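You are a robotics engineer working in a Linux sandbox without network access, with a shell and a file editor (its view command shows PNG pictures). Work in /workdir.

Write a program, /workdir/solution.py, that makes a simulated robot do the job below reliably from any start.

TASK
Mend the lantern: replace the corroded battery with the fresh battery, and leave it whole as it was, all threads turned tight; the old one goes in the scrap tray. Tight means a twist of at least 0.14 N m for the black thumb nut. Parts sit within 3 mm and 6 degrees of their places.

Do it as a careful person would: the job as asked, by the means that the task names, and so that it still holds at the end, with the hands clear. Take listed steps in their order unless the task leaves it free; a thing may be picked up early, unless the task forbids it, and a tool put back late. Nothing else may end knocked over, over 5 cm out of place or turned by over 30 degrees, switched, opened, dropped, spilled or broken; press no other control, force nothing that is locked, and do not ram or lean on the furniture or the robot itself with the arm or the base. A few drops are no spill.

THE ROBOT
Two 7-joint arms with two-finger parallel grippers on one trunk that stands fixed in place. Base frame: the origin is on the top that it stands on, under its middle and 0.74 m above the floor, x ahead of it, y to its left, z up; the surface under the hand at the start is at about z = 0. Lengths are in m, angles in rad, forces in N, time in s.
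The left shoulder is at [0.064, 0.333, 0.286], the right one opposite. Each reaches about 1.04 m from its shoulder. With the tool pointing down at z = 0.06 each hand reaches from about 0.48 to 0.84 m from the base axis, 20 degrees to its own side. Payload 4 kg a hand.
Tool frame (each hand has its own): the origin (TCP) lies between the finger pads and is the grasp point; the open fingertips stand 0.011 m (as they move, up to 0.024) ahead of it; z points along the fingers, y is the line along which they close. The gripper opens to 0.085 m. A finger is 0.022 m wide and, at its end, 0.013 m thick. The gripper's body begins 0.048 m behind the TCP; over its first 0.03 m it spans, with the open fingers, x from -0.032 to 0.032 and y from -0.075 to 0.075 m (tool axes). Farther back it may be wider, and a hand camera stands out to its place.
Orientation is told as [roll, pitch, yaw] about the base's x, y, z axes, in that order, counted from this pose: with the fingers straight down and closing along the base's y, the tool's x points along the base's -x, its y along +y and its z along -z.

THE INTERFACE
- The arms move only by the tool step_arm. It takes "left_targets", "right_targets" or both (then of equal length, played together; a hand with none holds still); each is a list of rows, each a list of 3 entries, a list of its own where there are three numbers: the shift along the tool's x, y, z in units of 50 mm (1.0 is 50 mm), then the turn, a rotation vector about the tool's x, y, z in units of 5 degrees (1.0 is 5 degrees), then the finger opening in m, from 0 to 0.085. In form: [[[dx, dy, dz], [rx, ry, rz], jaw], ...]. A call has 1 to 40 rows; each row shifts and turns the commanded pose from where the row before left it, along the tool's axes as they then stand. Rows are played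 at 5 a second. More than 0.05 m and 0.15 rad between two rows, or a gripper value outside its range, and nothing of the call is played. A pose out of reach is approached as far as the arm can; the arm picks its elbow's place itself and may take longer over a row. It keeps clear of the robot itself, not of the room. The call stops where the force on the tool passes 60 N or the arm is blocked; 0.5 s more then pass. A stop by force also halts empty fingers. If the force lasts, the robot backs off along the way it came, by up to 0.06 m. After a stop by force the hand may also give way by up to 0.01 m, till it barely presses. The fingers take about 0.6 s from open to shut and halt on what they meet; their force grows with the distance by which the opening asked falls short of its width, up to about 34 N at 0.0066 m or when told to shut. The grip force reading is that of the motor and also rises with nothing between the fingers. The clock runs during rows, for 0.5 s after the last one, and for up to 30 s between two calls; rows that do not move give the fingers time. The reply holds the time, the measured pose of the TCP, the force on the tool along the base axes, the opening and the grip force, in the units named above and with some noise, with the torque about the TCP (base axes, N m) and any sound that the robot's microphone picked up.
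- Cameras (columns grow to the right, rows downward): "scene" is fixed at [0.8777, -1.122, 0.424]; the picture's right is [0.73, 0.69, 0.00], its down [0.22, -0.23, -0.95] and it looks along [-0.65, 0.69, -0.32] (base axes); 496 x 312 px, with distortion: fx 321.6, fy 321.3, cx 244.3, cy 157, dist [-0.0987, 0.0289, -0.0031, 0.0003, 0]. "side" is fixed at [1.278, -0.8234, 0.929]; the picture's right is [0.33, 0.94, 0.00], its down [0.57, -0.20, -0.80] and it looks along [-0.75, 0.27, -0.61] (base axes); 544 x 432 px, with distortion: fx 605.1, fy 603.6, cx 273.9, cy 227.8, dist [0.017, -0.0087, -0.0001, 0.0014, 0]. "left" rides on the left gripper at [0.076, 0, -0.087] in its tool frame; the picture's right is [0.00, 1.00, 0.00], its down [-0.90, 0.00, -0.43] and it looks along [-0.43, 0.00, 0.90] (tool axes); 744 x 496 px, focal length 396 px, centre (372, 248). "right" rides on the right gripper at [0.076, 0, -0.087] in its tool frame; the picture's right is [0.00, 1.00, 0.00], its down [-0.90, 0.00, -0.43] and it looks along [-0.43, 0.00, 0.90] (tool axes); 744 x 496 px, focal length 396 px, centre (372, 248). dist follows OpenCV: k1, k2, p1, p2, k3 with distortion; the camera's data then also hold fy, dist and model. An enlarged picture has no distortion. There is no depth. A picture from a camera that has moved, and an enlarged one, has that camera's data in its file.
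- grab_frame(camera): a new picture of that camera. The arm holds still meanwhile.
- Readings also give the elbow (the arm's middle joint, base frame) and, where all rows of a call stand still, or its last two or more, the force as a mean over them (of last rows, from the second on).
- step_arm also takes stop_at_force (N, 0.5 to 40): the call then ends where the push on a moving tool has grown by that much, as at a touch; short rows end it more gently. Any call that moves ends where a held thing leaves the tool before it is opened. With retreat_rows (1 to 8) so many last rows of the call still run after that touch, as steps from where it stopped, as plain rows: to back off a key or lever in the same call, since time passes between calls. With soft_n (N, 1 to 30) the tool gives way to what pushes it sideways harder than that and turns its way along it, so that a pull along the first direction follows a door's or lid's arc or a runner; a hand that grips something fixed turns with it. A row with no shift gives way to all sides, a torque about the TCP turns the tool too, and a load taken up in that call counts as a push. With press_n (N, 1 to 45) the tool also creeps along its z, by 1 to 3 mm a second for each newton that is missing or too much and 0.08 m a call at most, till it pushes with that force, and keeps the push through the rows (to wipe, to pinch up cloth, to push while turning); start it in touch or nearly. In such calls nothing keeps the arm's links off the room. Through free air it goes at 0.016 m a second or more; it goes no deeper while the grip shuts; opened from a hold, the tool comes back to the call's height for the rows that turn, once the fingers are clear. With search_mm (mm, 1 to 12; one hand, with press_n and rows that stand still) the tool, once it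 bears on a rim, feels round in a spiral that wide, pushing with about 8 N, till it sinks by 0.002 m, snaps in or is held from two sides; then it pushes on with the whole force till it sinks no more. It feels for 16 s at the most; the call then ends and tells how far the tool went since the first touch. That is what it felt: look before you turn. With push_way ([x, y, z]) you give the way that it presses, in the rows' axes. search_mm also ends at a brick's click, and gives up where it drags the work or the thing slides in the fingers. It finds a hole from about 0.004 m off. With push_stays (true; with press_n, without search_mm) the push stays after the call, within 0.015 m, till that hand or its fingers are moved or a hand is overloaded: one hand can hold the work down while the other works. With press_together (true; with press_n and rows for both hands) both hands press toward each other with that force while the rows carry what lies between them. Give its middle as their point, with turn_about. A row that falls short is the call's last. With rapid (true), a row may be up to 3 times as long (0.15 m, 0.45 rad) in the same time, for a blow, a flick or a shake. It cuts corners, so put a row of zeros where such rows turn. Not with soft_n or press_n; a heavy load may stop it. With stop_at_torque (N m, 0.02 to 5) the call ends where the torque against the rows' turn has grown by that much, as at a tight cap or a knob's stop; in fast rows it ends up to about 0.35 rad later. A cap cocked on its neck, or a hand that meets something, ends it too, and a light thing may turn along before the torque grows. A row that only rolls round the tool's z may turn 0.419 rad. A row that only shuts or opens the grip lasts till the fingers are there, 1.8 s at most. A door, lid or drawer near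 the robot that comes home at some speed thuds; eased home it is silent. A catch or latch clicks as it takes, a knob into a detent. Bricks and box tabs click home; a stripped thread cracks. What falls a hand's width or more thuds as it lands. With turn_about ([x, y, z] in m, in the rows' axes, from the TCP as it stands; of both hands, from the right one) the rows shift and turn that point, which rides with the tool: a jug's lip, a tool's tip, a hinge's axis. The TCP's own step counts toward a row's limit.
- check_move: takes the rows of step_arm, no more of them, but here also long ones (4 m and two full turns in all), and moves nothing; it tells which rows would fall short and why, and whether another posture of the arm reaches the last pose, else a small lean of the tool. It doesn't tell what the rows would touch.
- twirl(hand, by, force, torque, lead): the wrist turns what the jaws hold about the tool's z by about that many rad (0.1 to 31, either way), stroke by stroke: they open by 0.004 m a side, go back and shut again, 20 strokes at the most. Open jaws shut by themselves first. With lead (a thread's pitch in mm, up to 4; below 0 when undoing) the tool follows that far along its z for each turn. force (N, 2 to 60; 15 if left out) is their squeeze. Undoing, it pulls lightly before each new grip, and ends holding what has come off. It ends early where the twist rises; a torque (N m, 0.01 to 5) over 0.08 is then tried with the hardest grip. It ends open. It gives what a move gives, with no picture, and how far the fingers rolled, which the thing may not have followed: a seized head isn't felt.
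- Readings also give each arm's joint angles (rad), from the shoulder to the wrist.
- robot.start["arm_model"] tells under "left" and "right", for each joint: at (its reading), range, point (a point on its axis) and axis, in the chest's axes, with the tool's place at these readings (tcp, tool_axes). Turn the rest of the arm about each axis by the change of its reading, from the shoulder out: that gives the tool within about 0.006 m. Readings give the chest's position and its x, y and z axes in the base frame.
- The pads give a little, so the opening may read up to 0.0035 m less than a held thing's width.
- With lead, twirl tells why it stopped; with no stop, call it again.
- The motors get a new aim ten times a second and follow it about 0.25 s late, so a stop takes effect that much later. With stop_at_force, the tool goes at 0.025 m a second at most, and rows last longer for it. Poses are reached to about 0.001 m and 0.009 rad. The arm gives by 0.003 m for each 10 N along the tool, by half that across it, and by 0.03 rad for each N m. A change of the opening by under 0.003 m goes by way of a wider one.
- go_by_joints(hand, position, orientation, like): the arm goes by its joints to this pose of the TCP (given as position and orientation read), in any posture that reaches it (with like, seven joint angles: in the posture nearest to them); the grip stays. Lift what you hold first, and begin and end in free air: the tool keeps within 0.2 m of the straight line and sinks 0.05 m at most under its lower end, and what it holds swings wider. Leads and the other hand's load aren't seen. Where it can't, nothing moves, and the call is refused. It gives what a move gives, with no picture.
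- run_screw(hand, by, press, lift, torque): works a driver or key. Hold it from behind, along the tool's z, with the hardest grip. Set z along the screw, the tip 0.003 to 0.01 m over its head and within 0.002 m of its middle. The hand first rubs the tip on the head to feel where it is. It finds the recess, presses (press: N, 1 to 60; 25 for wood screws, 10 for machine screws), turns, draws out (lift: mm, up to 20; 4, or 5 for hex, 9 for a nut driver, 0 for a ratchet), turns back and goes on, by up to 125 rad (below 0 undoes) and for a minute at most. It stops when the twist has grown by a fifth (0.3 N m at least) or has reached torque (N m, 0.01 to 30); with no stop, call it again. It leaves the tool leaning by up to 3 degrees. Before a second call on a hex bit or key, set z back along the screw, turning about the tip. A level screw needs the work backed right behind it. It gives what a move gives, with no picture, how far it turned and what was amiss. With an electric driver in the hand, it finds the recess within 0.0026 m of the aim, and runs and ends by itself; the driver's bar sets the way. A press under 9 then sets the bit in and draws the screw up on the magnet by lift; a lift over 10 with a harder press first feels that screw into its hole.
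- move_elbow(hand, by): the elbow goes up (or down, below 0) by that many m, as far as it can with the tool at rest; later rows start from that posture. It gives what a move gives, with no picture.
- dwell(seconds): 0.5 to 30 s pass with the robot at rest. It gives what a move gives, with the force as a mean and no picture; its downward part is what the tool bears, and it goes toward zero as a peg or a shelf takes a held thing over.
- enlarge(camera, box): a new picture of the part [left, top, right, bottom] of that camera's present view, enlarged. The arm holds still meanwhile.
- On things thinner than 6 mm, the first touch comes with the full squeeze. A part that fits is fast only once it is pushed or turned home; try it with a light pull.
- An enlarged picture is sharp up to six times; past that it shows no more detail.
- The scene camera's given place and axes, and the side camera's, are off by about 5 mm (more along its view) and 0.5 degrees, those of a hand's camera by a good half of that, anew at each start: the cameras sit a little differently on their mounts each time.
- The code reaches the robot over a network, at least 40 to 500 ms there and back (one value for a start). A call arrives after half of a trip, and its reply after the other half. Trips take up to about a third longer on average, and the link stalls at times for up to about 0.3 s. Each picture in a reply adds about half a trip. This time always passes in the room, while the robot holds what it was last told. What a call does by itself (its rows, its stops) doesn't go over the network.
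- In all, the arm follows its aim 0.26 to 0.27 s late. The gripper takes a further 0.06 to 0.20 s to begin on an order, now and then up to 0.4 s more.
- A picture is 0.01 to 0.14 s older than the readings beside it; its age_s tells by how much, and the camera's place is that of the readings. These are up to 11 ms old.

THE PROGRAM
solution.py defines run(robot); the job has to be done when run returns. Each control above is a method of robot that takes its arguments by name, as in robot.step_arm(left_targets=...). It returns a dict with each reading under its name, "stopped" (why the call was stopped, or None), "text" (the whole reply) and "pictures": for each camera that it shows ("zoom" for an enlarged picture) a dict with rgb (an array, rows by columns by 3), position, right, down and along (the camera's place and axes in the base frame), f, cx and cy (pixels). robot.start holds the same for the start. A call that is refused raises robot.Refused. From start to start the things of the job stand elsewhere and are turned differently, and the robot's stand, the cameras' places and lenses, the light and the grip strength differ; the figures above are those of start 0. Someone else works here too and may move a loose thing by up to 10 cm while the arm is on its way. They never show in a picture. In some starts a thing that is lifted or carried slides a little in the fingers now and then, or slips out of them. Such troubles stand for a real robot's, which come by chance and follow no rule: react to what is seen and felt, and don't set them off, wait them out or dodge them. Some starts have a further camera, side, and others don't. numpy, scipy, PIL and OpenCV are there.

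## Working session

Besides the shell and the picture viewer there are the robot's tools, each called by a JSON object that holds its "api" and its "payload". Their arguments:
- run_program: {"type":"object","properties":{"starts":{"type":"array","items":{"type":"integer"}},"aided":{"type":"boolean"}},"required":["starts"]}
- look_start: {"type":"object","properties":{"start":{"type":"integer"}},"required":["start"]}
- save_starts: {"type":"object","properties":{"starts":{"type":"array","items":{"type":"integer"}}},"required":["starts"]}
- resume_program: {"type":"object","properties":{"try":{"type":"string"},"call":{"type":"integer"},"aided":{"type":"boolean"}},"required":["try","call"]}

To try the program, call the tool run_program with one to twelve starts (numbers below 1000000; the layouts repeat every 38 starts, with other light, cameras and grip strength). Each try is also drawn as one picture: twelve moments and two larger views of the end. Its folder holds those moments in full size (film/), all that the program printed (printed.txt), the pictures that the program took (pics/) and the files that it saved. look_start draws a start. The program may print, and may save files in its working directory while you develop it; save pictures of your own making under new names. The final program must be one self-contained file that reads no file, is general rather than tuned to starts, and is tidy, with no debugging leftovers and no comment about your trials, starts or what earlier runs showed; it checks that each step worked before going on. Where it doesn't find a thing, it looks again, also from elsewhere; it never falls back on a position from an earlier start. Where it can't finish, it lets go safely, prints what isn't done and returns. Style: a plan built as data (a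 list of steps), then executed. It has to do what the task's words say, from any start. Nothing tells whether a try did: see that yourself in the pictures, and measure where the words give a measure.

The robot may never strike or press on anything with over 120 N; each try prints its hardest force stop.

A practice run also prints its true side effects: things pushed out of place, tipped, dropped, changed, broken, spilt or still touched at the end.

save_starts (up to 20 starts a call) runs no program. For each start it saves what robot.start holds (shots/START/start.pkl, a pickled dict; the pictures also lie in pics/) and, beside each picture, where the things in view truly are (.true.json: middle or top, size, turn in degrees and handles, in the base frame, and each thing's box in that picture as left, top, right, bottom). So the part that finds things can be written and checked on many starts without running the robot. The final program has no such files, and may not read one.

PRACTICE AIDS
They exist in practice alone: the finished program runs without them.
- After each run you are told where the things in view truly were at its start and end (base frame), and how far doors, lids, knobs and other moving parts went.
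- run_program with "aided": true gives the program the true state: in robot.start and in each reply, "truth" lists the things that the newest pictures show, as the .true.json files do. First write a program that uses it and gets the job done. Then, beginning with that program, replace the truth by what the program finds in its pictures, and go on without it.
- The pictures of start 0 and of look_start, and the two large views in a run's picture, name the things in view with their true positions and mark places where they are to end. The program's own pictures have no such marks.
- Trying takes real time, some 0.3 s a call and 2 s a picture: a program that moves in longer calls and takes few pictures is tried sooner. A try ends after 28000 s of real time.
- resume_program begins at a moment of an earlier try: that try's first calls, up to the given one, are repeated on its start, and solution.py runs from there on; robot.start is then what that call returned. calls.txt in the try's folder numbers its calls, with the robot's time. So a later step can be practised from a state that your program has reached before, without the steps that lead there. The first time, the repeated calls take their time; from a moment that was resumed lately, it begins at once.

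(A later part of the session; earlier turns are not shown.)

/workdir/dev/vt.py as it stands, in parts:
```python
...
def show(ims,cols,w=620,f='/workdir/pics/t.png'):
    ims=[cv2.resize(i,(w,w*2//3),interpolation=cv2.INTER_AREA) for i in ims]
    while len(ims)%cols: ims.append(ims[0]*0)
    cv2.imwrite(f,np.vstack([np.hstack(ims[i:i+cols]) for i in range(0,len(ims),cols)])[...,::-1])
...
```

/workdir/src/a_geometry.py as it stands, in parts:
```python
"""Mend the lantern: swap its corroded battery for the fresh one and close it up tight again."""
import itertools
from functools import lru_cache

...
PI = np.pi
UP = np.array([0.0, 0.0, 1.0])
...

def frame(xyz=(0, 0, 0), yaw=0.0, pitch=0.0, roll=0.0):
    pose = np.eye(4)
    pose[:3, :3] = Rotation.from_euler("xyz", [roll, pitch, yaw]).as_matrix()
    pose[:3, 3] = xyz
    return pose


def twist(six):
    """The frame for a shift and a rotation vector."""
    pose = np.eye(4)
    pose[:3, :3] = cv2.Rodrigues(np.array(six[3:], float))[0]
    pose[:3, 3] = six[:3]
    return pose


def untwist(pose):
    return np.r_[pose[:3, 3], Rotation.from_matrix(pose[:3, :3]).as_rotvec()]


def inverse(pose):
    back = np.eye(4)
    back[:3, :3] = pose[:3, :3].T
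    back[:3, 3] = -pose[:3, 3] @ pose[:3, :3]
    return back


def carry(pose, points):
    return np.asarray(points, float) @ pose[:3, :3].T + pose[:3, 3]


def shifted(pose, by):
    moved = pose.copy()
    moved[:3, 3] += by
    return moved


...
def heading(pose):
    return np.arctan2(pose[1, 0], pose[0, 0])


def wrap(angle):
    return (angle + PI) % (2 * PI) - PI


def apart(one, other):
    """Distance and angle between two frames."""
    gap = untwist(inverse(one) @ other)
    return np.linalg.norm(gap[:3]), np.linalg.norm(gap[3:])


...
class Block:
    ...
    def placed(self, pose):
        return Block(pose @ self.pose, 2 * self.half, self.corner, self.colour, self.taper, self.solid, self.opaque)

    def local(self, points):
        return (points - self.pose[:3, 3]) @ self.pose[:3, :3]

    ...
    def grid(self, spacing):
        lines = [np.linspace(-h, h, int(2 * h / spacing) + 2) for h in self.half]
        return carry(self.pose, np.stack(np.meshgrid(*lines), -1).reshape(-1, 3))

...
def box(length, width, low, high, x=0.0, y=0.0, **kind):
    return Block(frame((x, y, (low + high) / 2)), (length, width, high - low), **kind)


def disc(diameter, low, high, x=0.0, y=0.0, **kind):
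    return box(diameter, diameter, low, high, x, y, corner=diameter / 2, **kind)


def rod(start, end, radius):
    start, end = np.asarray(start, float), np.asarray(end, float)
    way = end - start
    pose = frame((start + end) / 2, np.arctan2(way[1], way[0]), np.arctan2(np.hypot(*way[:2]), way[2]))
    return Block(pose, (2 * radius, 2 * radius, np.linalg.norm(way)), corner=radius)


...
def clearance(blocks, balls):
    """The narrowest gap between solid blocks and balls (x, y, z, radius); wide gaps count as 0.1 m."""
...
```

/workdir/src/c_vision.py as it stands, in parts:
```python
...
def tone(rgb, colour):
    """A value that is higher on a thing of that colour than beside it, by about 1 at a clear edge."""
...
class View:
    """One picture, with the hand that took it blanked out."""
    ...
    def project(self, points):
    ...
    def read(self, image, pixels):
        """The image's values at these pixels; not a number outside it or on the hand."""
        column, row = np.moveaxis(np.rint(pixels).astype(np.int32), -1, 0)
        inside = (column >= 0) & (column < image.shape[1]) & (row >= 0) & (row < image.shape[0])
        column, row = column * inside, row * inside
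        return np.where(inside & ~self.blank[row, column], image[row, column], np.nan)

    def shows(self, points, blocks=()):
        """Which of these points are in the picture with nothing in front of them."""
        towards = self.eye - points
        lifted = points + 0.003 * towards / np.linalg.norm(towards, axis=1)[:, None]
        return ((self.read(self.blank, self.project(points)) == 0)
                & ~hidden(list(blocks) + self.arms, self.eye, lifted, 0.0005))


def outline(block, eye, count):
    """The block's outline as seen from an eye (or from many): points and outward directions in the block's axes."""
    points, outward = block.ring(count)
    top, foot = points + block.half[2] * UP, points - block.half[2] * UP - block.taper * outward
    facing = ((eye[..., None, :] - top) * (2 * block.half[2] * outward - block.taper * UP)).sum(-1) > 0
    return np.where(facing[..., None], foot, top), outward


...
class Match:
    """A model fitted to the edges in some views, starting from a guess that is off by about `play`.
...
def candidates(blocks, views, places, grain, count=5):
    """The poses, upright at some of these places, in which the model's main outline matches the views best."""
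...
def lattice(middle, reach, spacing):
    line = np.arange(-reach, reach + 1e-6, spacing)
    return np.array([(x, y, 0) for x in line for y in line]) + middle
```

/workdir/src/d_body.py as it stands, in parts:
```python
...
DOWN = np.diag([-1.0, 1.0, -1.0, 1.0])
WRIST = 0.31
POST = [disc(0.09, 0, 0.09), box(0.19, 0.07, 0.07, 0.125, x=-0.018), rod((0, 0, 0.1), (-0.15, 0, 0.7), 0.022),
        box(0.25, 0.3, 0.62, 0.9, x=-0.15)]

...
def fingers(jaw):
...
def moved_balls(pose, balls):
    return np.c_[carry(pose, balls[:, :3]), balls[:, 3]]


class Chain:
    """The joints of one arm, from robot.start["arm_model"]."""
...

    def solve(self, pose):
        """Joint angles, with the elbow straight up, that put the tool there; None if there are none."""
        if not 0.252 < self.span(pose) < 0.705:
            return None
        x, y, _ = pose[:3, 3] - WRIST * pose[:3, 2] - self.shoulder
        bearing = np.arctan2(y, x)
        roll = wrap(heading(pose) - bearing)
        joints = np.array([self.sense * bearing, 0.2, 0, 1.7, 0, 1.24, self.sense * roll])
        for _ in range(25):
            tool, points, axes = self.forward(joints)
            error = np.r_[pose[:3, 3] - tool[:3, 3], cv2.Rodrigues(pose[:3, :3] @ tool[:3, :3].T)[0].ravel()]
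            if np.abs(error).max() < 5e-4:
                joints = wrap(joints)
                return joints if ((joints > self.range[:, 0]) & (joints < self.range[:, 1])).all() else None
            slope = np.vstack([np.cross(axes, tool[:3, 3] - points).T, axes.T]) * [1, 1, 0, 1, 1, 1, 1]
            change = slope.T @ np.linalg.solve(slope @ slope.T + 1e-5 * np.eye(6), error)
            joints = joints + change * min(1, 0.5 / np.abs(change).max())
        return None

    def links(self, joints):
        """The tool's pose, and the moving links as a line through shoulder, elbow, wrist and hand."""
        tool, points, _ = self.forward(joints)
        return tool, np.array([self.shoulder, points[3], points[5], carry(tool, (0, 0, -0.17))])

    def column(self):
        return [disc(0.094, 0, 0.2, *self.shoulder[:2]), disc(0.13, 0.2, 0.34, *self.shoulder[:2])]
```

```bash
cd /workdir; cat dev/x10.py | head -70; cat dev/x3.py | tail -30; grep -n "stop" runs/006_start0/printed.txt runs/007_start0/printed.txt | cut -c1-260 | head
```

```text
def fetch(x,h,P,s,tag,off):
    a=np.radians(-117); ex=np.array([np.cos(a),np.sin(a),0]); N=np.array([0.279,-0.414,0])+s*0.064*ex
    az=np.arctan2(N[1]+0.33,N[0]-0.06); y0=az+np.pi+1.5
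    x.jgo(h,[P[0],P[1],0.24],2.4); x.move(h,z=0.06,jaw=0.036); x.fine(h,[P[0],P[1],0.06],down(2.4),n=1); x.move(h,z=0.026,step=0.01); x.grip(h,0.018); x.move(h,z=0.25)
    x.jgo(h,[N[0],N[1],0.24],y0); x.move(h,z=0.193); x.snap(h,tag+'over'); x.truth('nut','body')
    b=x.thing('body')[0]; a=np.radians(b['yaw']); N=np.array(b['centre'])+s*0.064*np.array([np.cos(a),np.sin(a),0])
    n=min(x.thing('nut'),key=lambda t:np.linalg.norm(np.array(t['centre'])[:2]-N[:2])); p=x.pose(h)[0]+(N-n['centre'])*[1,1,0]+[off,0,0]
    x.fine(h,p,down(y0),n=3); x.snap(h,tag+'over2')
    x.move(h,z=0.175,step=0.001,stop_at_force=3); x.snap(h,tag+'on'); x.truth('nut')
def run(robot):
    x=X(robot); h='right'; x.jaw[h]=0.036; G=0.018
    x.move(h,z=0.25)
    fetch(x,h,(0.38,-0.559),-1,'a',0)
    for i in range(3):
        r=x.play(h,roll(-1,0,G),'press turn',press_n=4)
        r=x.play(h,up(0.003,G)+still(G,3),'pull')
        x.play(h,up(-0.003,G))
    x.snap(h,'eng'); x.truth('nut')
    for i in range(2):
        r=x.upd(x.r.twirl(hand=h,by=[18,31][i],force=15,torque=0.22,lead=0.8)); x.sync(h); x.show(h,r); x.snap(h,'tw%d'%i); x.truth('nut','body')
    x.jaw[h]=0.034; x.move(h,z=0.25)
    fetch(x,h,(0.29,-0.64),1,'b',0.002)
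    r=x.play(h,still(G,2),'search',press_n=5,search_mm=4); x.snap(h,'srch'); x.truth('nut','body')
    for i in range(18):
        r=x.play(h,still(G)+up(-0.0004,G)+roll(-3,0,G),'stroke %d'%i,stop_at_torque=0.12)
        if r['stopped']: break
        if i in(0,1):
            x.play(h,up(0.002,G)+still(G,3),'pull'); x.play(h,up(-0.002,G))
        x.play(h,still(0.032)+roll(3,0,0.032))
    x.snap(h,'run'); x.truth('nut')
    x.grip(h,0)
    for i in range(14):
        r=x.play(h,roll(-0.06,0,0)+still(0,3),'tight')
        if abs(r[h+'_wrist_torque'][2])>0.45: break
    x.grip(h,0.034); x.move(h,z=0.25); x.snap(h,'end'); x.truth('nut','body')
    x.move(h,z=0.177,hold=1)
    A=5.0;G=0.018
    for i in range(16):
        r=play(x,h,still(G)+roll(A,0.0008*A/6.283,G)+up(0.0012,G)+still(G,3),'stroke %d'%i)
        if i%3==0: x.snap('side',tag+'s%d'%i,[250,175,350,250]); x.truth('nut','body')
        if r[h+'_contact_force'][2]>-1.5:
            r=play(x,h,up(0.0015,G)+still(G,3),'pull more')
            if r[h+'_contact_force'][2]>-2: break
            play(x,h,up(-0.0015,G))
        play(x,h,up(-0.0012,G)+still(0.032)+roll(-A,0,0.032))
    x.move(h,dz=0.03,hold=1); x.snap(h,tag+'off'); x.snap('side',tag+'soff',[250,175,350,250]); x.truth('nut','body')
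    play(x,h,roll(-A,0,G))
def put(x,h,p,z,jaw):
    x.move(h,[p[0],p[1],x.cmd[h][0][2]])
    x.move(h,z=z+0.012)
    x.move(h,z=z-0.005,stop_at_force=3,step=0.003)
    x.grip(h,jaw); x.move(h,dz=0.05)
def run(robot):
    x=X(robot); h='right'; T0=time.time(); print('start',T0)
    L=np.array([0.278,-0.412,0.152]); a=np.radians(-118); ex=np.array([np.cos(a),np.sin(a),0]); ey=np.array([-np.sin(a),np.cos(a),0])
    x.move(h,[0.3,-0.47,0.3],0.3)
    for k,s in enumerate((1,-1)):
        unscrew(x,h,L+s*0.064*ex,'n%d'%k)
        x.move(h,z=0.24)
        put(x,h,[0.22-0.05*k,-0.58+0.03*k],0.025,0.04)
        x.snap(h,'n%dpark'%k); x.truth('nut')
        x.move(h,z=0.24)
    x.move(h,[0.3,-0.45,0.3],a+np.pi)
    x.view(h,L,0.2,a+np.pi); x.snap(h,'nonuts')
    print('end',time.time(),time.time()-T0)
runs/006_start0/printed.txt:1:t2.7 [0.3475, 0.2264, 0.4045] [-0.007, 0.005, -0.065] F [-0.7, 0.1, 1.3] T [0.01, 0.02, 0.02] w 0.0851 0.1 err [ -2.5 -73.6 -15.5]  the left forearm leant on something, up to 54 N hardest press of base, trunk or arm so far: 51 N s
runs/006_start0/printed.txt:2:t6.1 [0.3505, -0.4991, 0.3501] [-0.003, -0.002, 1.501] F [-0.3, -0.5, -0.5] T [0.0, -0.02, 0.03] w 0.0853 0.0 err [0.5 0.9 0.1]  the left forearm leant on something, up to 12 N hardest press of base, trunk or arm so far: 51 N stop
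runs/006_start0/printed.txt:3:t9.0 [0.35, -0.5006, 0.3495] [-0.001, 0.0, 2.649] F [0.2, -0.1, 0.1] T [-0.01, 0.01, -0.01] w 0.0853 0.0 err [ 0.  -0.6 -0.5]  the left forearm leant on something, up to 11 N hardest press of base, trunk or arm so far: 51 N stops 
runs/006_start0/printed.txt:4:t10.8 [0.2947, -0.4237, 0.2628] [-0.001, 0.002, 2.651] F [-0.6, -0.4, 0.1] T [-0.02, 0.01, 0.0] w 0.0853 0.1 err [ 0.1 -2.9 -0.8]  the left forearm leant on something, up to 11 N hardest press of base, trunk or arm so far: 51 N st
runs/006_start0/printed.txt:6:t13.3 [0.2841, -0.4312, 0.2632] [-0.002, 0.002, 1.854] F [0.1, -0.3, 0.1] T [0.02, -0.02, 0.01] w 0.0853 0.1 err [ 0.9 -1.1 -0.4]  the left forearm leant on something, up to 11 N hardest press of base, trunk or arm so far: 51 N st
runs/006_start0/printed.txt:8:t15.8 [0.2693, -0.4287, 0.2628] [0.0, -0.004, 1.082] F [-0.4, -0.2, 0.4] T [0.0, 0.02, -0.02] w 0.0853 0.2 err [ 0.1 -0.1 -0.8]  the left forearm leant on something, up to 11 N hardest press of base, trunk or arm so far: 51 N stop
runs/006_start0/printed.txt:10:t18.2 [0.2486, -0.4692, 0.2204] [0.0, 0.002, 1.084] F [-0.6, 0.5, -0.1] T [0.0, -0.01, 0.04] w 0.0409 0.0 err [ 0.6 -0.7  0.4]  the left forearm leant on something, up to 11 N hardest press of base, trunk or arm so far: 51 N stop
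runs/006_start0/printed.txt:11:t19.5 [0.2482, -0.4681, 0.1905] [0.0, 0.002, 1.084] F [0.9, 0.3, -0.2] T [-0.03, -0.01, 0.0] w 0.0409 0.1 err [0.2 0.4 0.5]  the left forearm leant on something, up to 10 N hardest press of base, trunk or arm so far: 51 N stops s
runs/006_start0/printed.txt:12:t21.5 [0.2485, -0.4683, 0.1759] [0.0, 0.002, 1.084] F [0.9, 0.2, -0.3] T [-0.03, -0.01, 0.0] w 0.0409 0.1 err [ 0.5  0.2 -0.1]  the left forearm leant on something, up to 10 N hardest press of base, trunk or arm so far: 51 N stop
runs/006_start0/printed.txt:13:t23.7 [0.2483, -0.4683, 0.1764] [0.0, 0.0, 1.084] F [-2.0, 0.6, 1.4] T [0.05, 0.02, 0.01] w 0.0218 34.1 grip the left forearm leant on something, up to 10 N hardest press of base, trunk or arm so far: 51 N stops so far: 1
```

```bash
cd /workdir; python3 - <<'E'
s=open('src/d_body.py').read()
s=s.replace('''                return joints if ((joints > self.range[:, 0]) & (joints < self.range[:, 1])).all() else None
''','''                usable = ((joints > self.range[:, 0]) & (joints < self.range[:, 1])).all() and abs(joints[6]) < 2.6
                return joints if usable else None
''')
s=s.replace('''        x, y, _ = pose[:3, 3] - WRIST * pose[:3, 2] - self.shoulder
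        bearing = np.arctan2(y, x)
        roll = wrap(heading(pose) - bearing)
        joints =''','''        bearing = self.bearing(pose[:3, 3] - WRIST * pose[:3, 2])
        roll = wrap(heading(pose) - bearing)
        joints =''')
s=s.replace('''    def solve(self, pose):''','''    def bearing(self, point):
        return np.arctan2(point[1] - self.shoulder[1], point[0] - self.shoulder[0])

    def radius(self, point):
        return np.hypot(*(point - self.shoulder)[:2])

    def upright(self, point, roll=0.0):
        """The tool pointing down at a point, rolled by so much from the middle of its wrist's range."""
        return frame(point, self.bearing(point) + PI + roll) @ DOWN

    def around(self, bearing, radius, height):
        return np.r_[self.shoulder[:2] + radius * np.array([np.cos(bearing), np.sin(bearing)]), height]

    def solve(self, pose):''')
s=s.replace('disc(0.13, 0.2, 0.34,','disc(0.125, 0.2, 0.34,')
s+='''

class Trouble(Exception):
    """Something did not go as planned. The step may be tried again."""


class Arm:
    """Moves one arm and keeps its readings."""

    def __init__(self, robot, side):
        self.robot, self.side = robot, side
        chest = frame(robot.start["chest position"])
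        chest[:3, :3] = np.transpose(robot.start["chest axes"])
        self.chain = Chain(robot.start["arm_model"][side], chest)
        self.note(robot.start)
        self.jaw = min(self.width, OPEN)
        self.mount, self.stowed = np.eye(4), False
        self.lens = inverse(self.pose) @ View(robot.start["pictures"][side]).given

    def note(self, reply):
        roll, pitch, yaw = reply[f"{self.side}_orientation"]
        self.pose = frame(reply[f"{self.side}_position"], yaw, pitch, roll) @ DOWN
        self.joints = np.array(reply[f"{self.side}_joint angles"])
        self.width = reply[f"{self.side}_grip_width"]
        self.force = reply.get(f"{self.side}_mean force", reply[f"{self.side}_contact_force"])
        return bool(reply["stopped"])

    def solids(self):
        tool, line = self.chain.links(self.joints)
        return ([rod(start, end, 0.055) for start, end in zip(line, line[1:])]
                + [rod(line[-1], carry(tool, (0, 0, 0.02)), 0.085)])

    def row(self, shift=(0, 0, 0), turn=(0, 0, 0)):
        return [(np.array(shift) / 0.05).tolist(), (np.degrees(turn) / 5).tolist(), float(self.jaw)]

    def still(self, count=1):
        return [self.row()] * count

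    def rise(self, height):
        return [self.row(shift=height * self.pose[2, :3])]

    def roll(self, angle, step=0.4):
        """Rows that turn the hand, anticlockwise as seen from above."""
        count = int(np.ceil(abs(angle) / step))
        return [self.row(turn=(0, 0, -angle / count))] * count

    def play(self, rows, **options):
        """Plays rows; tells whether the call was stopped early."""
        return self.note(self.robot.step_arm(**{f"{self.side}_targets": rows}, **options))

    def grip(self, jaw):
        self.jaw = jaw
        self.play(self.still(2))

    def line(self, goal, step=0.02, **options):
        way, turn = goal[:3, 3] - self.pose[:3, 3], untwist(inverse(self.pose) @ goal)[3:]
        count = int(min(max(np.linalg.norm(way) / step, np.linalg.norm(turn) / 0.06), 38)) + 1
        rows = [self.row(way @ (self.pose @ twist(np.r_[way, turn * k / count]))[:3, :3], turn / count)
                for k in range(count)]
        return self.play(rows + self.still(), **options)

    def go(self, goal, **options):
        """Goes straight to a pose, and expects to meet nothing."""
        if self.line(goal, **options) or apart(self.pose, goal)[0] > 0.01:
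            raise Trouble("the hand was stopped on its way")

    def settle(self, goal, within=0.0005):
        for _ in range(4):
            distance, angle = apart(self.pose, goal)
            if distance < within and angle < 0.008:
                return
            self.go(goal, stop_at_force=6)

    def touch(self, depth, step=0.002, force=3):
        """Goes down by this much at most; tells whether something was met."""
        return self.line(shifted(self.pose, -depth * UP), step, stop_at_force=force)

    def swing(self, pose, joints):
        orientation = Rotation.from_matrix((pose @ DOWN)[:3, :3]).as_euler("xyz")
        self.stowed = False
        if self.note(self.robot.go_by_joints(hand=self.side, position=pose[:3, 3].tolist(),
                                             orientation=orientation.tolist(), like=joints.tolist())):
            raise Trouble("the arm was stopped on its way")
'''
s=s.replace("WRIST = 0.31\n","WRIST = 0.31\nOPEN = 0.085\n")
open('src/d_body.py','w').write(s)
s=open('src/a_geometry.py').read()
s=s.replace('import itertools\n','import copy\nimport itertools\n')
s=s.replace('''def frame(xyz=(0, 0, 0), yaw=0.0, pitch=0.0, roll=0.0):
    pose = np.eye(4)
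    pose[:3, :3] = Rotation.from_euler("xyz", [roll, pitch, yaw]).as_matrix()
    pose[:3, 3] = xyz
    return pose


''','')
s=s.replace('''def untwist(pose):
    return np.r_[pose[:3, 3], Rotation.from_matrix(pose[:3, :3]).as_rotvec()]
''','''def untwist(pose):
    return np.r_[pose[:3, 3], Rotation.from_matrix(pose[:3, :3]).as_rotvec()]


def frame(xyz=(0, 0, 0), yaw=0.0, pitch=0.0, roll=0.0):
    return twist([*xyz, 0, 0, yaw]) @ twist([0, 0, 0, 0, pitch, 0]) @ twist([0, 0, 0, roll, 0, 0])
''')
open('src/a_geometry.py','w').write(s)
E
cat > src/e_scene.py <<'E'


# ---------------------------------------------------------------- what is where

def grips(height, yaws, y=0.0, leans=(0.0,)):
    """Tool poses in a thing's frame that put the finger pads at this height."""
    return [frame((0, 0, height), yaw) @ frame((y, 0, 0)) @ DOWN @ frame(pitch=-lean) @ frame((0, 0, -0.012))
            for lean in leans for yaw in yaws]


BOTH_WAYS = (0, PI)
ALL_ROUND = np.arange(8) * PI / 4


class Thing:
    """A rigid thing, with its frame under its middle. It rests on its base: the table (None), a thing or an arm.

    In the lantern and the batteries, x points to the contacts. A part has a seat in the lantern, and must be
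    aligned with that from `mouth` above it. `grips` suit the lantern; `spare_grips` are for the open table.
    """

    def __init__(self, name, blocks, grain, width=None, opening=None, grips=(), spare_grips=(), seat=None, mouth=0.0):
        self.name, self.blocks, self.grain = name, blocks, grain
        self.width, self.opening, self.grips, self.spare_grips = width, opening, list(grips), list(spare_grips)
        self.seat, self.mouth = seat and frame(seat), mouth
        self.base = self.place = None

    @property
    def pose(self):
        return self.place if self.base is None else self.base.pose @ self.place

    def rest(self, base, pose):
        self.base, self.place = base, pose if base is None else inverse(base.pose) @ pose


class Scene:
    """The things on the table, and the eyes to keep track of them."""

    def __init__(self, robot):
        self.robot = robot
        self.arms = [Arm(robot, side) for side in ("left", "right")]
        battery = dict(width=0.047, opening=0.058, grips=grips(0.04, BOTH_WAYS, leans=(0.1,)), seat=(0, 0, 0.005),
                       spare_grips=grips(0.031, BOTH_WAYS, leans=(-0.3, 0.4, -0.55, 0.6, -0.75, 0.75)), mouth=0.046)
        nut = dict(width=0.022, opening=0.034, grips=grips(0.015, ALL_ROUND), mouth=0.012)
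        self.things = {thing.name: thing for thing in (
            Thing("lantern", LANTERN, 0.012, 0.013, 0.04, grips(0.171, BOTH_WAYS)),
            Thing("tray", TRAY, 0.012),
            Thing("leaflet", LEAFLET, 0.018),
            Thing("fresh battery", FRESH, 0.009, **battery),
            Thing("corroded battery", CORRODED, 0.007, **battery),
            Thing("bar", BAR, 0.005, 0.016, 0.026, grips(0.0145, (PI / 2, -PI / 2), y=0.028),
                  seat=(-0.031, 0, 0.052), mouth=0.019),
            Thing("deck", DECK, 0.01, 0.024, 0.044, grips(0.05, BOTH_WAYS), seat=(0, 0, 0.068), mouth=0.095),
            Thing("globe", GLOBE, 0.004, 0.058, 0.078, grips(0.051, BOTH_WAYS), seat=(0, 0, 0.072), mouth=0.012),
            Thing("hood", HOOD, 0.012, 0.013, 0.04, grips(0.034, BOTH_WAYS), seat=(0, 0, 0.137), mouth=0.018),
            Thing("first nut", NUT, 0.004, seat=(STUD, 0, 0.152), **nut),
            Thing("second nut", NUT, 0.004, seat=(-STUD, 0, 0.152), **nut))}
        self.lantern, self.tray = self.things["lantern"], self.things["tray"]
        for thing in self.things.values():
            if thing.seat is not None and thing.name != "fresh battery":
                thing.base, thing.place = self.lantern, thing.seat
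        self.table = None
        self.unexplored = [box(4, 4, -0.1, 0.28, opaque=False)]

    def carried(self, base):
        return [thing for thing in self.things.values() if thing.base is base]

    def model(self, thing):
        """The blocks of a thing and of all that rides on it, in its frame."""
        return thing.blocks + [block.placed(rider.place) for rider in self.carried(thing) for block in rider.blocks]

    def balls(self, thing):
        points = np.vstack([block.grid(0.02) for block in self.model(thing) if block.solid])
        return np.c_[points, np.zeros(len(points))]

    def top(self, thing):
        return self.balls(thing)[:, 2].max()

    def solids(self, *but):
        """The blocks of all known things, but these and their riders."""
        return [block.placed(thing.pose) for thing in self.things.values()
                if (thing.base or thing).place is not None and thing not in but and thing.base not in but
                for block in thing.blocks] if True else []

    def frame_solids(self):
        return POST + [block for arm in self.arms for block in arm.chain.column()]

    def on_table(self, points, margin):
        return (np.abs(carry(inverse(self.table), points)[..., :2]) < TABLE[0].half[:2] - margin).all(-1)

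    def view(self, arm, picture=None):
        picture = picture or self.robot.grab_frame(camera=arm.side)["pictures"][arm.side]
        robot = self.frame_solids() + [block for each in self.arms for block in each.solids()[:3 if each is arm else 4]]
        arm.view = View(picture, arm.mount, [block.placed(arm.pose) for block in fingers(arm.width)], robot)
        return arm.view

    def find_table(self, views):
        """Fits the table top, with its y axis toward the green wall."""
        feet = np.array([arm.chain.shoulder * (1, 1, 0) for arm in self.arms])
        guesses = [guess for guess in candidates(TABLE, views, lattice(np.zeros(3), 0.6, 0.03), 0.035, 16)
                   if TABLE[0].placed(guess).distance(feet).max() < 0.001]
        if not guesses:
            raise Trouble("the table's edges are not to be seen")
        pose = max((Match(TABLE, guess, views, [], reaches=(20, 10, 6)) for guess in guesses[:5]),
                   key=lambda match: match.hits).pose
        beyond = np.array([(x, y, 0) for x in np.linspace(-1, 1, 40) for y in (0.4, 0.45, 0.5)])
        self.table = max((pose, pose @ frame(yaw=PI)), key=lambda turned: sum(
            np.nansum(view.read(tone(view.rgb, "green"), view.project(carry(turned, beyond)))) for view in views))

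    def search(self, thing, views, middle, reach):
        """The best match for a thing that stands upright on the table somewhere round that point, or None."""
        model, cover = self.model(thing), self.solids(thing)
        places = lattice(middle * (1, 1, 0), reach, thing.grain)
        matches = [Match(model, guess @ frame(yaw=turn), views, cover)
                   for guess in candidates(model, views, places[self.on_table(places, -0.02)], thing.grain)
                   for turn in BOTH_WAYS]
        standing = [block for other in self.carried(None) if other is not thing and other.place is not None
                    for block in self.solids() if False]
        former = np.eye(4) if thing.place is None else thing.pose
        matches = [match for match in matches if match.good and clearance(
            [block for block in cover if block.opaque] + self.frame_solids(),
            moved_balls(match.pose, self.balls(thing))) > -0.004]
        return max(matches, key=lambda match: match.hits * match.share + 2 * match.pose[:2, 0] @ former[:2, 0],
                   default=None)

    def sight(self, thing, views):
        """Brings a thing's pose up to date; tells whether these views show it."""
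        if thing.base is self.lantern and not self.sight(self.lantern, views):
            return False
        match = Match(self.model(thing), thing.pose, views, self.solids(thing))
        if thing.base is None and not (match.good and match.share > 0.8):
            other = self.search(thing, views, thing.pose[:3, 3], 0.15)
            if other and (not match.good or other.hits * other.share > 1.1 * match.hits * match.share):
                match = other
        if match.good:
            thing.rest(thing.base, match.pose)
        return match.good

    def in_sight(self, thing, view, cover):
        """How many points of a thing's outline the view should show."""
        blocks = [block.placed(thing.pose) for block in self.model(thing)]
        block = main_block(blocks)
        points = carry(block.pose, outline(block, block.local(view.eye), 24)[0])
        return view.shows(points, cover).mean()

    def feel_load(self, arm, view):
        """Brings the pose of the held thing in the hand up to date."""
        thing, = self.carried(arm)
        match = Match(self.model(thing), thing.pose, [view], [], IN_HAND, reaches=(24, 12, 6, 3))
        if match.good:
            thing.rest(arm, match.pose)
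        return match.good
E
```

```text
(no output)
```

```bash
cd /workdir && cat build.sh && wc -l src/*.py && cat src/a_geometry.py src/b_things.py
```

```text
#!/bin/sh
cat /workdir/src/*.py > /workdir/dev/sol.py
  175 src/a_geometry.py
   25 src/b_things.py
  204 src/c_vision.py
  187 src/d_body.py
  152 src/e_scene.py
  743 total
"""Mend the lantern: swap its corroded battery for the fresh one and close it up tight again."""
import copy
import itertools
from functools import lru_cache

import cv2
import numpy as np
from scipy.spatial.transform import Rotation

PI = np.pi
UP = np.array([0.0, 0.0, 1.0])


# ---------------------------------------------------------------- frames and solids

def twist(six):
    """The frame for a shift and a rotation vector."""
    pose = np.eye(4)
    pose[:3, :3] = cv2.Rodrigues(np.array(six[3:], float))[0]
    pose[:3, 3] = six[:3]
    return pose


def untwist(pose):
    return np.r_[pose[:3, 3], Rotation.from_matrix(pose[:3, :3]).as_rotvec()]


def frame(xyz=(0, 0, 0), yaw=0.0, pitch=0.0, roll=0.0):
    return twist([*xyz, 0, 0, yaw]) @ twist([0, 0, 0, 0, pitch, 0]) @ twist([0, 0, 0, roll, 0, 0])


def inverse(pose):
    back = np.eye(4)
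    back[:3, :3] = pose[:3, :3].T
    back[:3, 3] = -pose[:3, 3] @ pose[:3, :3]
    return back


def carry(pose, points):
    return np.asarray(points, float) @ pose[:3, :3].T + pose[:3, 3]


def shifted(pose, by):
    moved = pose.copy()
    moved[:3, 3] += by
    return moved


def at_height(pose, z):
    return shifted(pose, UP * (z - pose[2, 3]))


def heading(pose):
    return np.arctan2(pose[1, 0], pose[0, 0])


def wrap(angle):
    return (angle + PI) % (2 * PI) - PI


def apart(one, other):
    """Distance and angle between two frames."""
    gap = untwist(inverse(one) @ other)
    return np.linalg.norm(gap[:3]), np.linalg.norm(gap[3:])


def ramp(value, low, high):
    return np.clip((value - low) / (high - low), 0, 1)


class Block:
    """A box whose upright edges may be rounded, up to a cylinder.

    Its outline is looked for in pictures if it has a colour, drawn in by `taper` at the foot.
    A solid block stops hands, an opaque one hides things.
    """

    def __init__(self, pose, size, corner=0.0, colour=None, taper=0.0, solid=True, opaque=None):
        self.pose, self.half, self.corner = pose, np.array(size, float) / 2, corner
        self.colour, self.taper, self.solid = colour, taper, solid
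        self.opaque = solid if opaque is None else opaque

    def placed(self, pose):
        return Block(pose @ self.pose, 2 * self.half, self.corner, self.colour, self.taper, self.solid, self.opaque)

    def local(self, points):
        return (points - self.pose[:3, 3]) @ self.pose[:3, :3]

    def ring(self, count):
        """Points spread evenly round the block at half its height, and the outward directions there (own axes)."""
        steps = np.linspace(0, PI / 2, 9)
        corners = [(self.half[:2] - self.corner) * signs + self.corner * np.array([np.cos(a), np.sin(a)])
                   for quarter, signs in enumerate([(1, 1), (-1, 1), (-1, -1), (1, -1)])
                   for a in steps + quarter * PI / 2]
        corners = np.array(corners + corners[:1])
        sides = np.diff(corners, axis=0)
        lengths = np.linalg.norm(sides, axis=1)
        ends = np.cumsum(lengths)
        along = (np.arange(count) + 0.5) / count * ends[-1]
        side = np.searchsorted(ends, along)
        way = sides[side] / lengths[side, None]
        points = corners[side + 1] - way * (ends[side] - along)[:, None]
        return np.c_[points, np.zeros(count)], np.c_[way[:, 1], -way[:, 0], np.zeros(count)]

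    def grid(self, spacing):
        lines = [np.linspace(-h, h, int(2 * h / spacing) + 2) for h in self.half]
        return carry(self.pose, np.stack(np.meshgrid(*lines), -1).reshape(-1, 3))

    def distance(self, points):
        out = np.abs(self.local(points)) - self.half
        x, y = out[..., 0] + self.corner, out[..., 1] + self.corner
        side = np.hypot(np.maximum(x, 0), np.maximum(y, 0)) + np.minimum(np.maximum(x, y), 0) - self.corner
        z = out[..., 2]
        return np.hypot(np.maximum(side, 0), np.maximum(z, 0)) + np.minimum(np.maximum(side, z), 0)

    def entry(self, eye, points, grow=0.0):
        """How far along each way from the eye to a point this block is entered: 0 to 1, or infinity."""
        start = self.local(eye)
        way = self.local(points) - start
        way = np.where(np.abs(way) < 1e-9, 1e-9, way)
        half = np.maximum(self.half + grow, 1e-5)
        one, other = (-half - start) / way, (half - start) / way
        first, last = np.minimum(one, other).max(-1), np.maximum(one, other).min(-1)
        if self.corner >= self.half[:2].max():
            a = (way[..., :2] ** 2).sum(-1)
            b = (way[..., :2] * start[..., :2]).sum(-1)
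            square = b * b - a * ((start[..., :2] ** 2).sum(-1) - half[0] ** 2)
            root = np.sqrt(np.maximum(square, 0))
            first = np.maximum(first, (-b - root) / a)
            last = np.where(square > 0, np.minimum(last, (root - b) / a), -1.0)
        return np.where((first < last) & (last > 0) & (first < 1), np.maximum(first, 0), np.inf)


def box(length, width, low, high, x=0.0, y=0.0, **kind):
    return Block(frame((x, y, (low + high) / 2)), (length, width, high - low), **kind)


def disc(diameter, low, high, x=0.0, y=0.0, **kind):
    return box(diameter, diameter, low, high, x, y, corner=diameter / 2, **kind)


def rod(start, end, radius):
    start, end = np.asarray(start, float), np.asarray(end, float)
    way = end - start
    pose = frame((start + end) / 2, np.arctan2(way[1], way[0]), np.arctan2(np.hypot(*way[:2]), way[2]))
    return Block(pose, (2 * radius, 2 * radius, np.linalg.norm(way)), corner=radius)


def open_box(length, width, height, wall, floor, corner, **look):
    """A box that is open at the top: its outline, floor and four walls."""
    return ([box(length, width, 0, height, corner=corner, solid=False, **look),
             box(length - corner, width - corner, 0, floor)]
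            + [box(wall, width - corner, 0, height, x=side * (length - wall) / 2) for side in (-1, 1)]
            + [box(length - corner, wall, 0, height, y=side * (width - wall) / 2) for side in (-1, 1)])


def hidden(blocks, eye, points, grow=0.0):
    covered = np.zeros(len(points), bool)
    for block in blocks:
        if block.opaque:
            covered |= block.entry(eye, points, grow) < 1
    return covered


def clearance(blocks, balls):
    """The narrowest gap between solid blocks and balls (x, y, z, radius); wide gaps count as 0.1 m."""
    balls = balls.reshape(-1, 4)
    gap = 0.1
    for block in blocks:
        if block.solid:
            reach = np.abs(block.pose[:3, :3]) @ block.half + gap
            near = balls[(np.abs(balls[:, :3] - block.pose[:3, 3]) < reach + balls[:, 3:]).all(1)]
            if len(near):
                gap = min(gap, (block.distance(near[:, :3]) - near[:, 3]).min())
    return gap


# ---------------------------------------------------------------- the things of the job

STUD = 0.064
LANTERN = (open_box(0.1542, 0.0994, 0.068, 0.0035, 0.005, 0.01, colour="red", taper=0.004)
           + [disc(0.008, 0, 0.159, x=side * STUD) for side in (-1, 1)])
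HOOD = ([box(0.156, 0.1, 0.009, 0.015, colour="red"), disc(0.066, 0, 0.009),
         box(0.057, 0.013, 0.035, 0.044, corner=0.002, colour="dark")]
        + [box(0.008, 0.013, 0.015, 0.035, x=side * 0.0245) for side in (-1, 1)])
DECK = [box(0.156, 0.1, 0.0005, 0.004, colour="light"), disc(0.068, 0.004, 0.01), disc(0.024, 0.004, 0.066)]
GLOBE = [disc(0.0525, 0, 0.07, colour="shade", taper=-0.003, solid=False), disc(0.058, 0, 0.07, opaque=False),
         disc(0.0525, 0.07, 0.07, colour="shade", solid=False), disc(0.0585, 0.07, 0.07, colour="glint", solid=False)]
NUT = [disc(0.0215, 0.006, 0.018, colour="dark"), disc(0.014, 0, 0.006),
       disc(0.0052, 0.018, 0.018, colour="shade", solid=False)]
BAR = [box(0.016, 0.086, 0, 0.014, colour="yellow", taper=0.0005)]
POLES = [box(0.0145, 0.0145, 0.047, 0.047, x=0.0407, y=y, colour=colour, solid=False)
         for y, colour in ((-0.0133, "red"), (0.0133, "blue"))]
FRESH = [box(0.102, 0.0465, 0, 0.047, corner=0.002, colour="dark")] + POLES
CORRODED = [box(0.102, 0.0465, 0, 0.047, corner=0.002, colour="any")] + POLES
TRAY = open_box(0.169, 0.129, 0.032, 0.003, 0.004, 0.01, colour="blue", taper=0.002)
LEAFLET = [Block(frame((0, -0.029, 0.1325), roll=1.1), (0.42, 0.297, 0.002), colour="any"),
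           box(0.42, 0.12, 0, 0.15, y=0.037, opaque=False)]
TABLE = [box(1.4, 0.74, -0.001, 0, colour="light", solid=False)]
WALL = box(4, 0.2, -0.74, 1.5, y=0.47, opaque=False)
```

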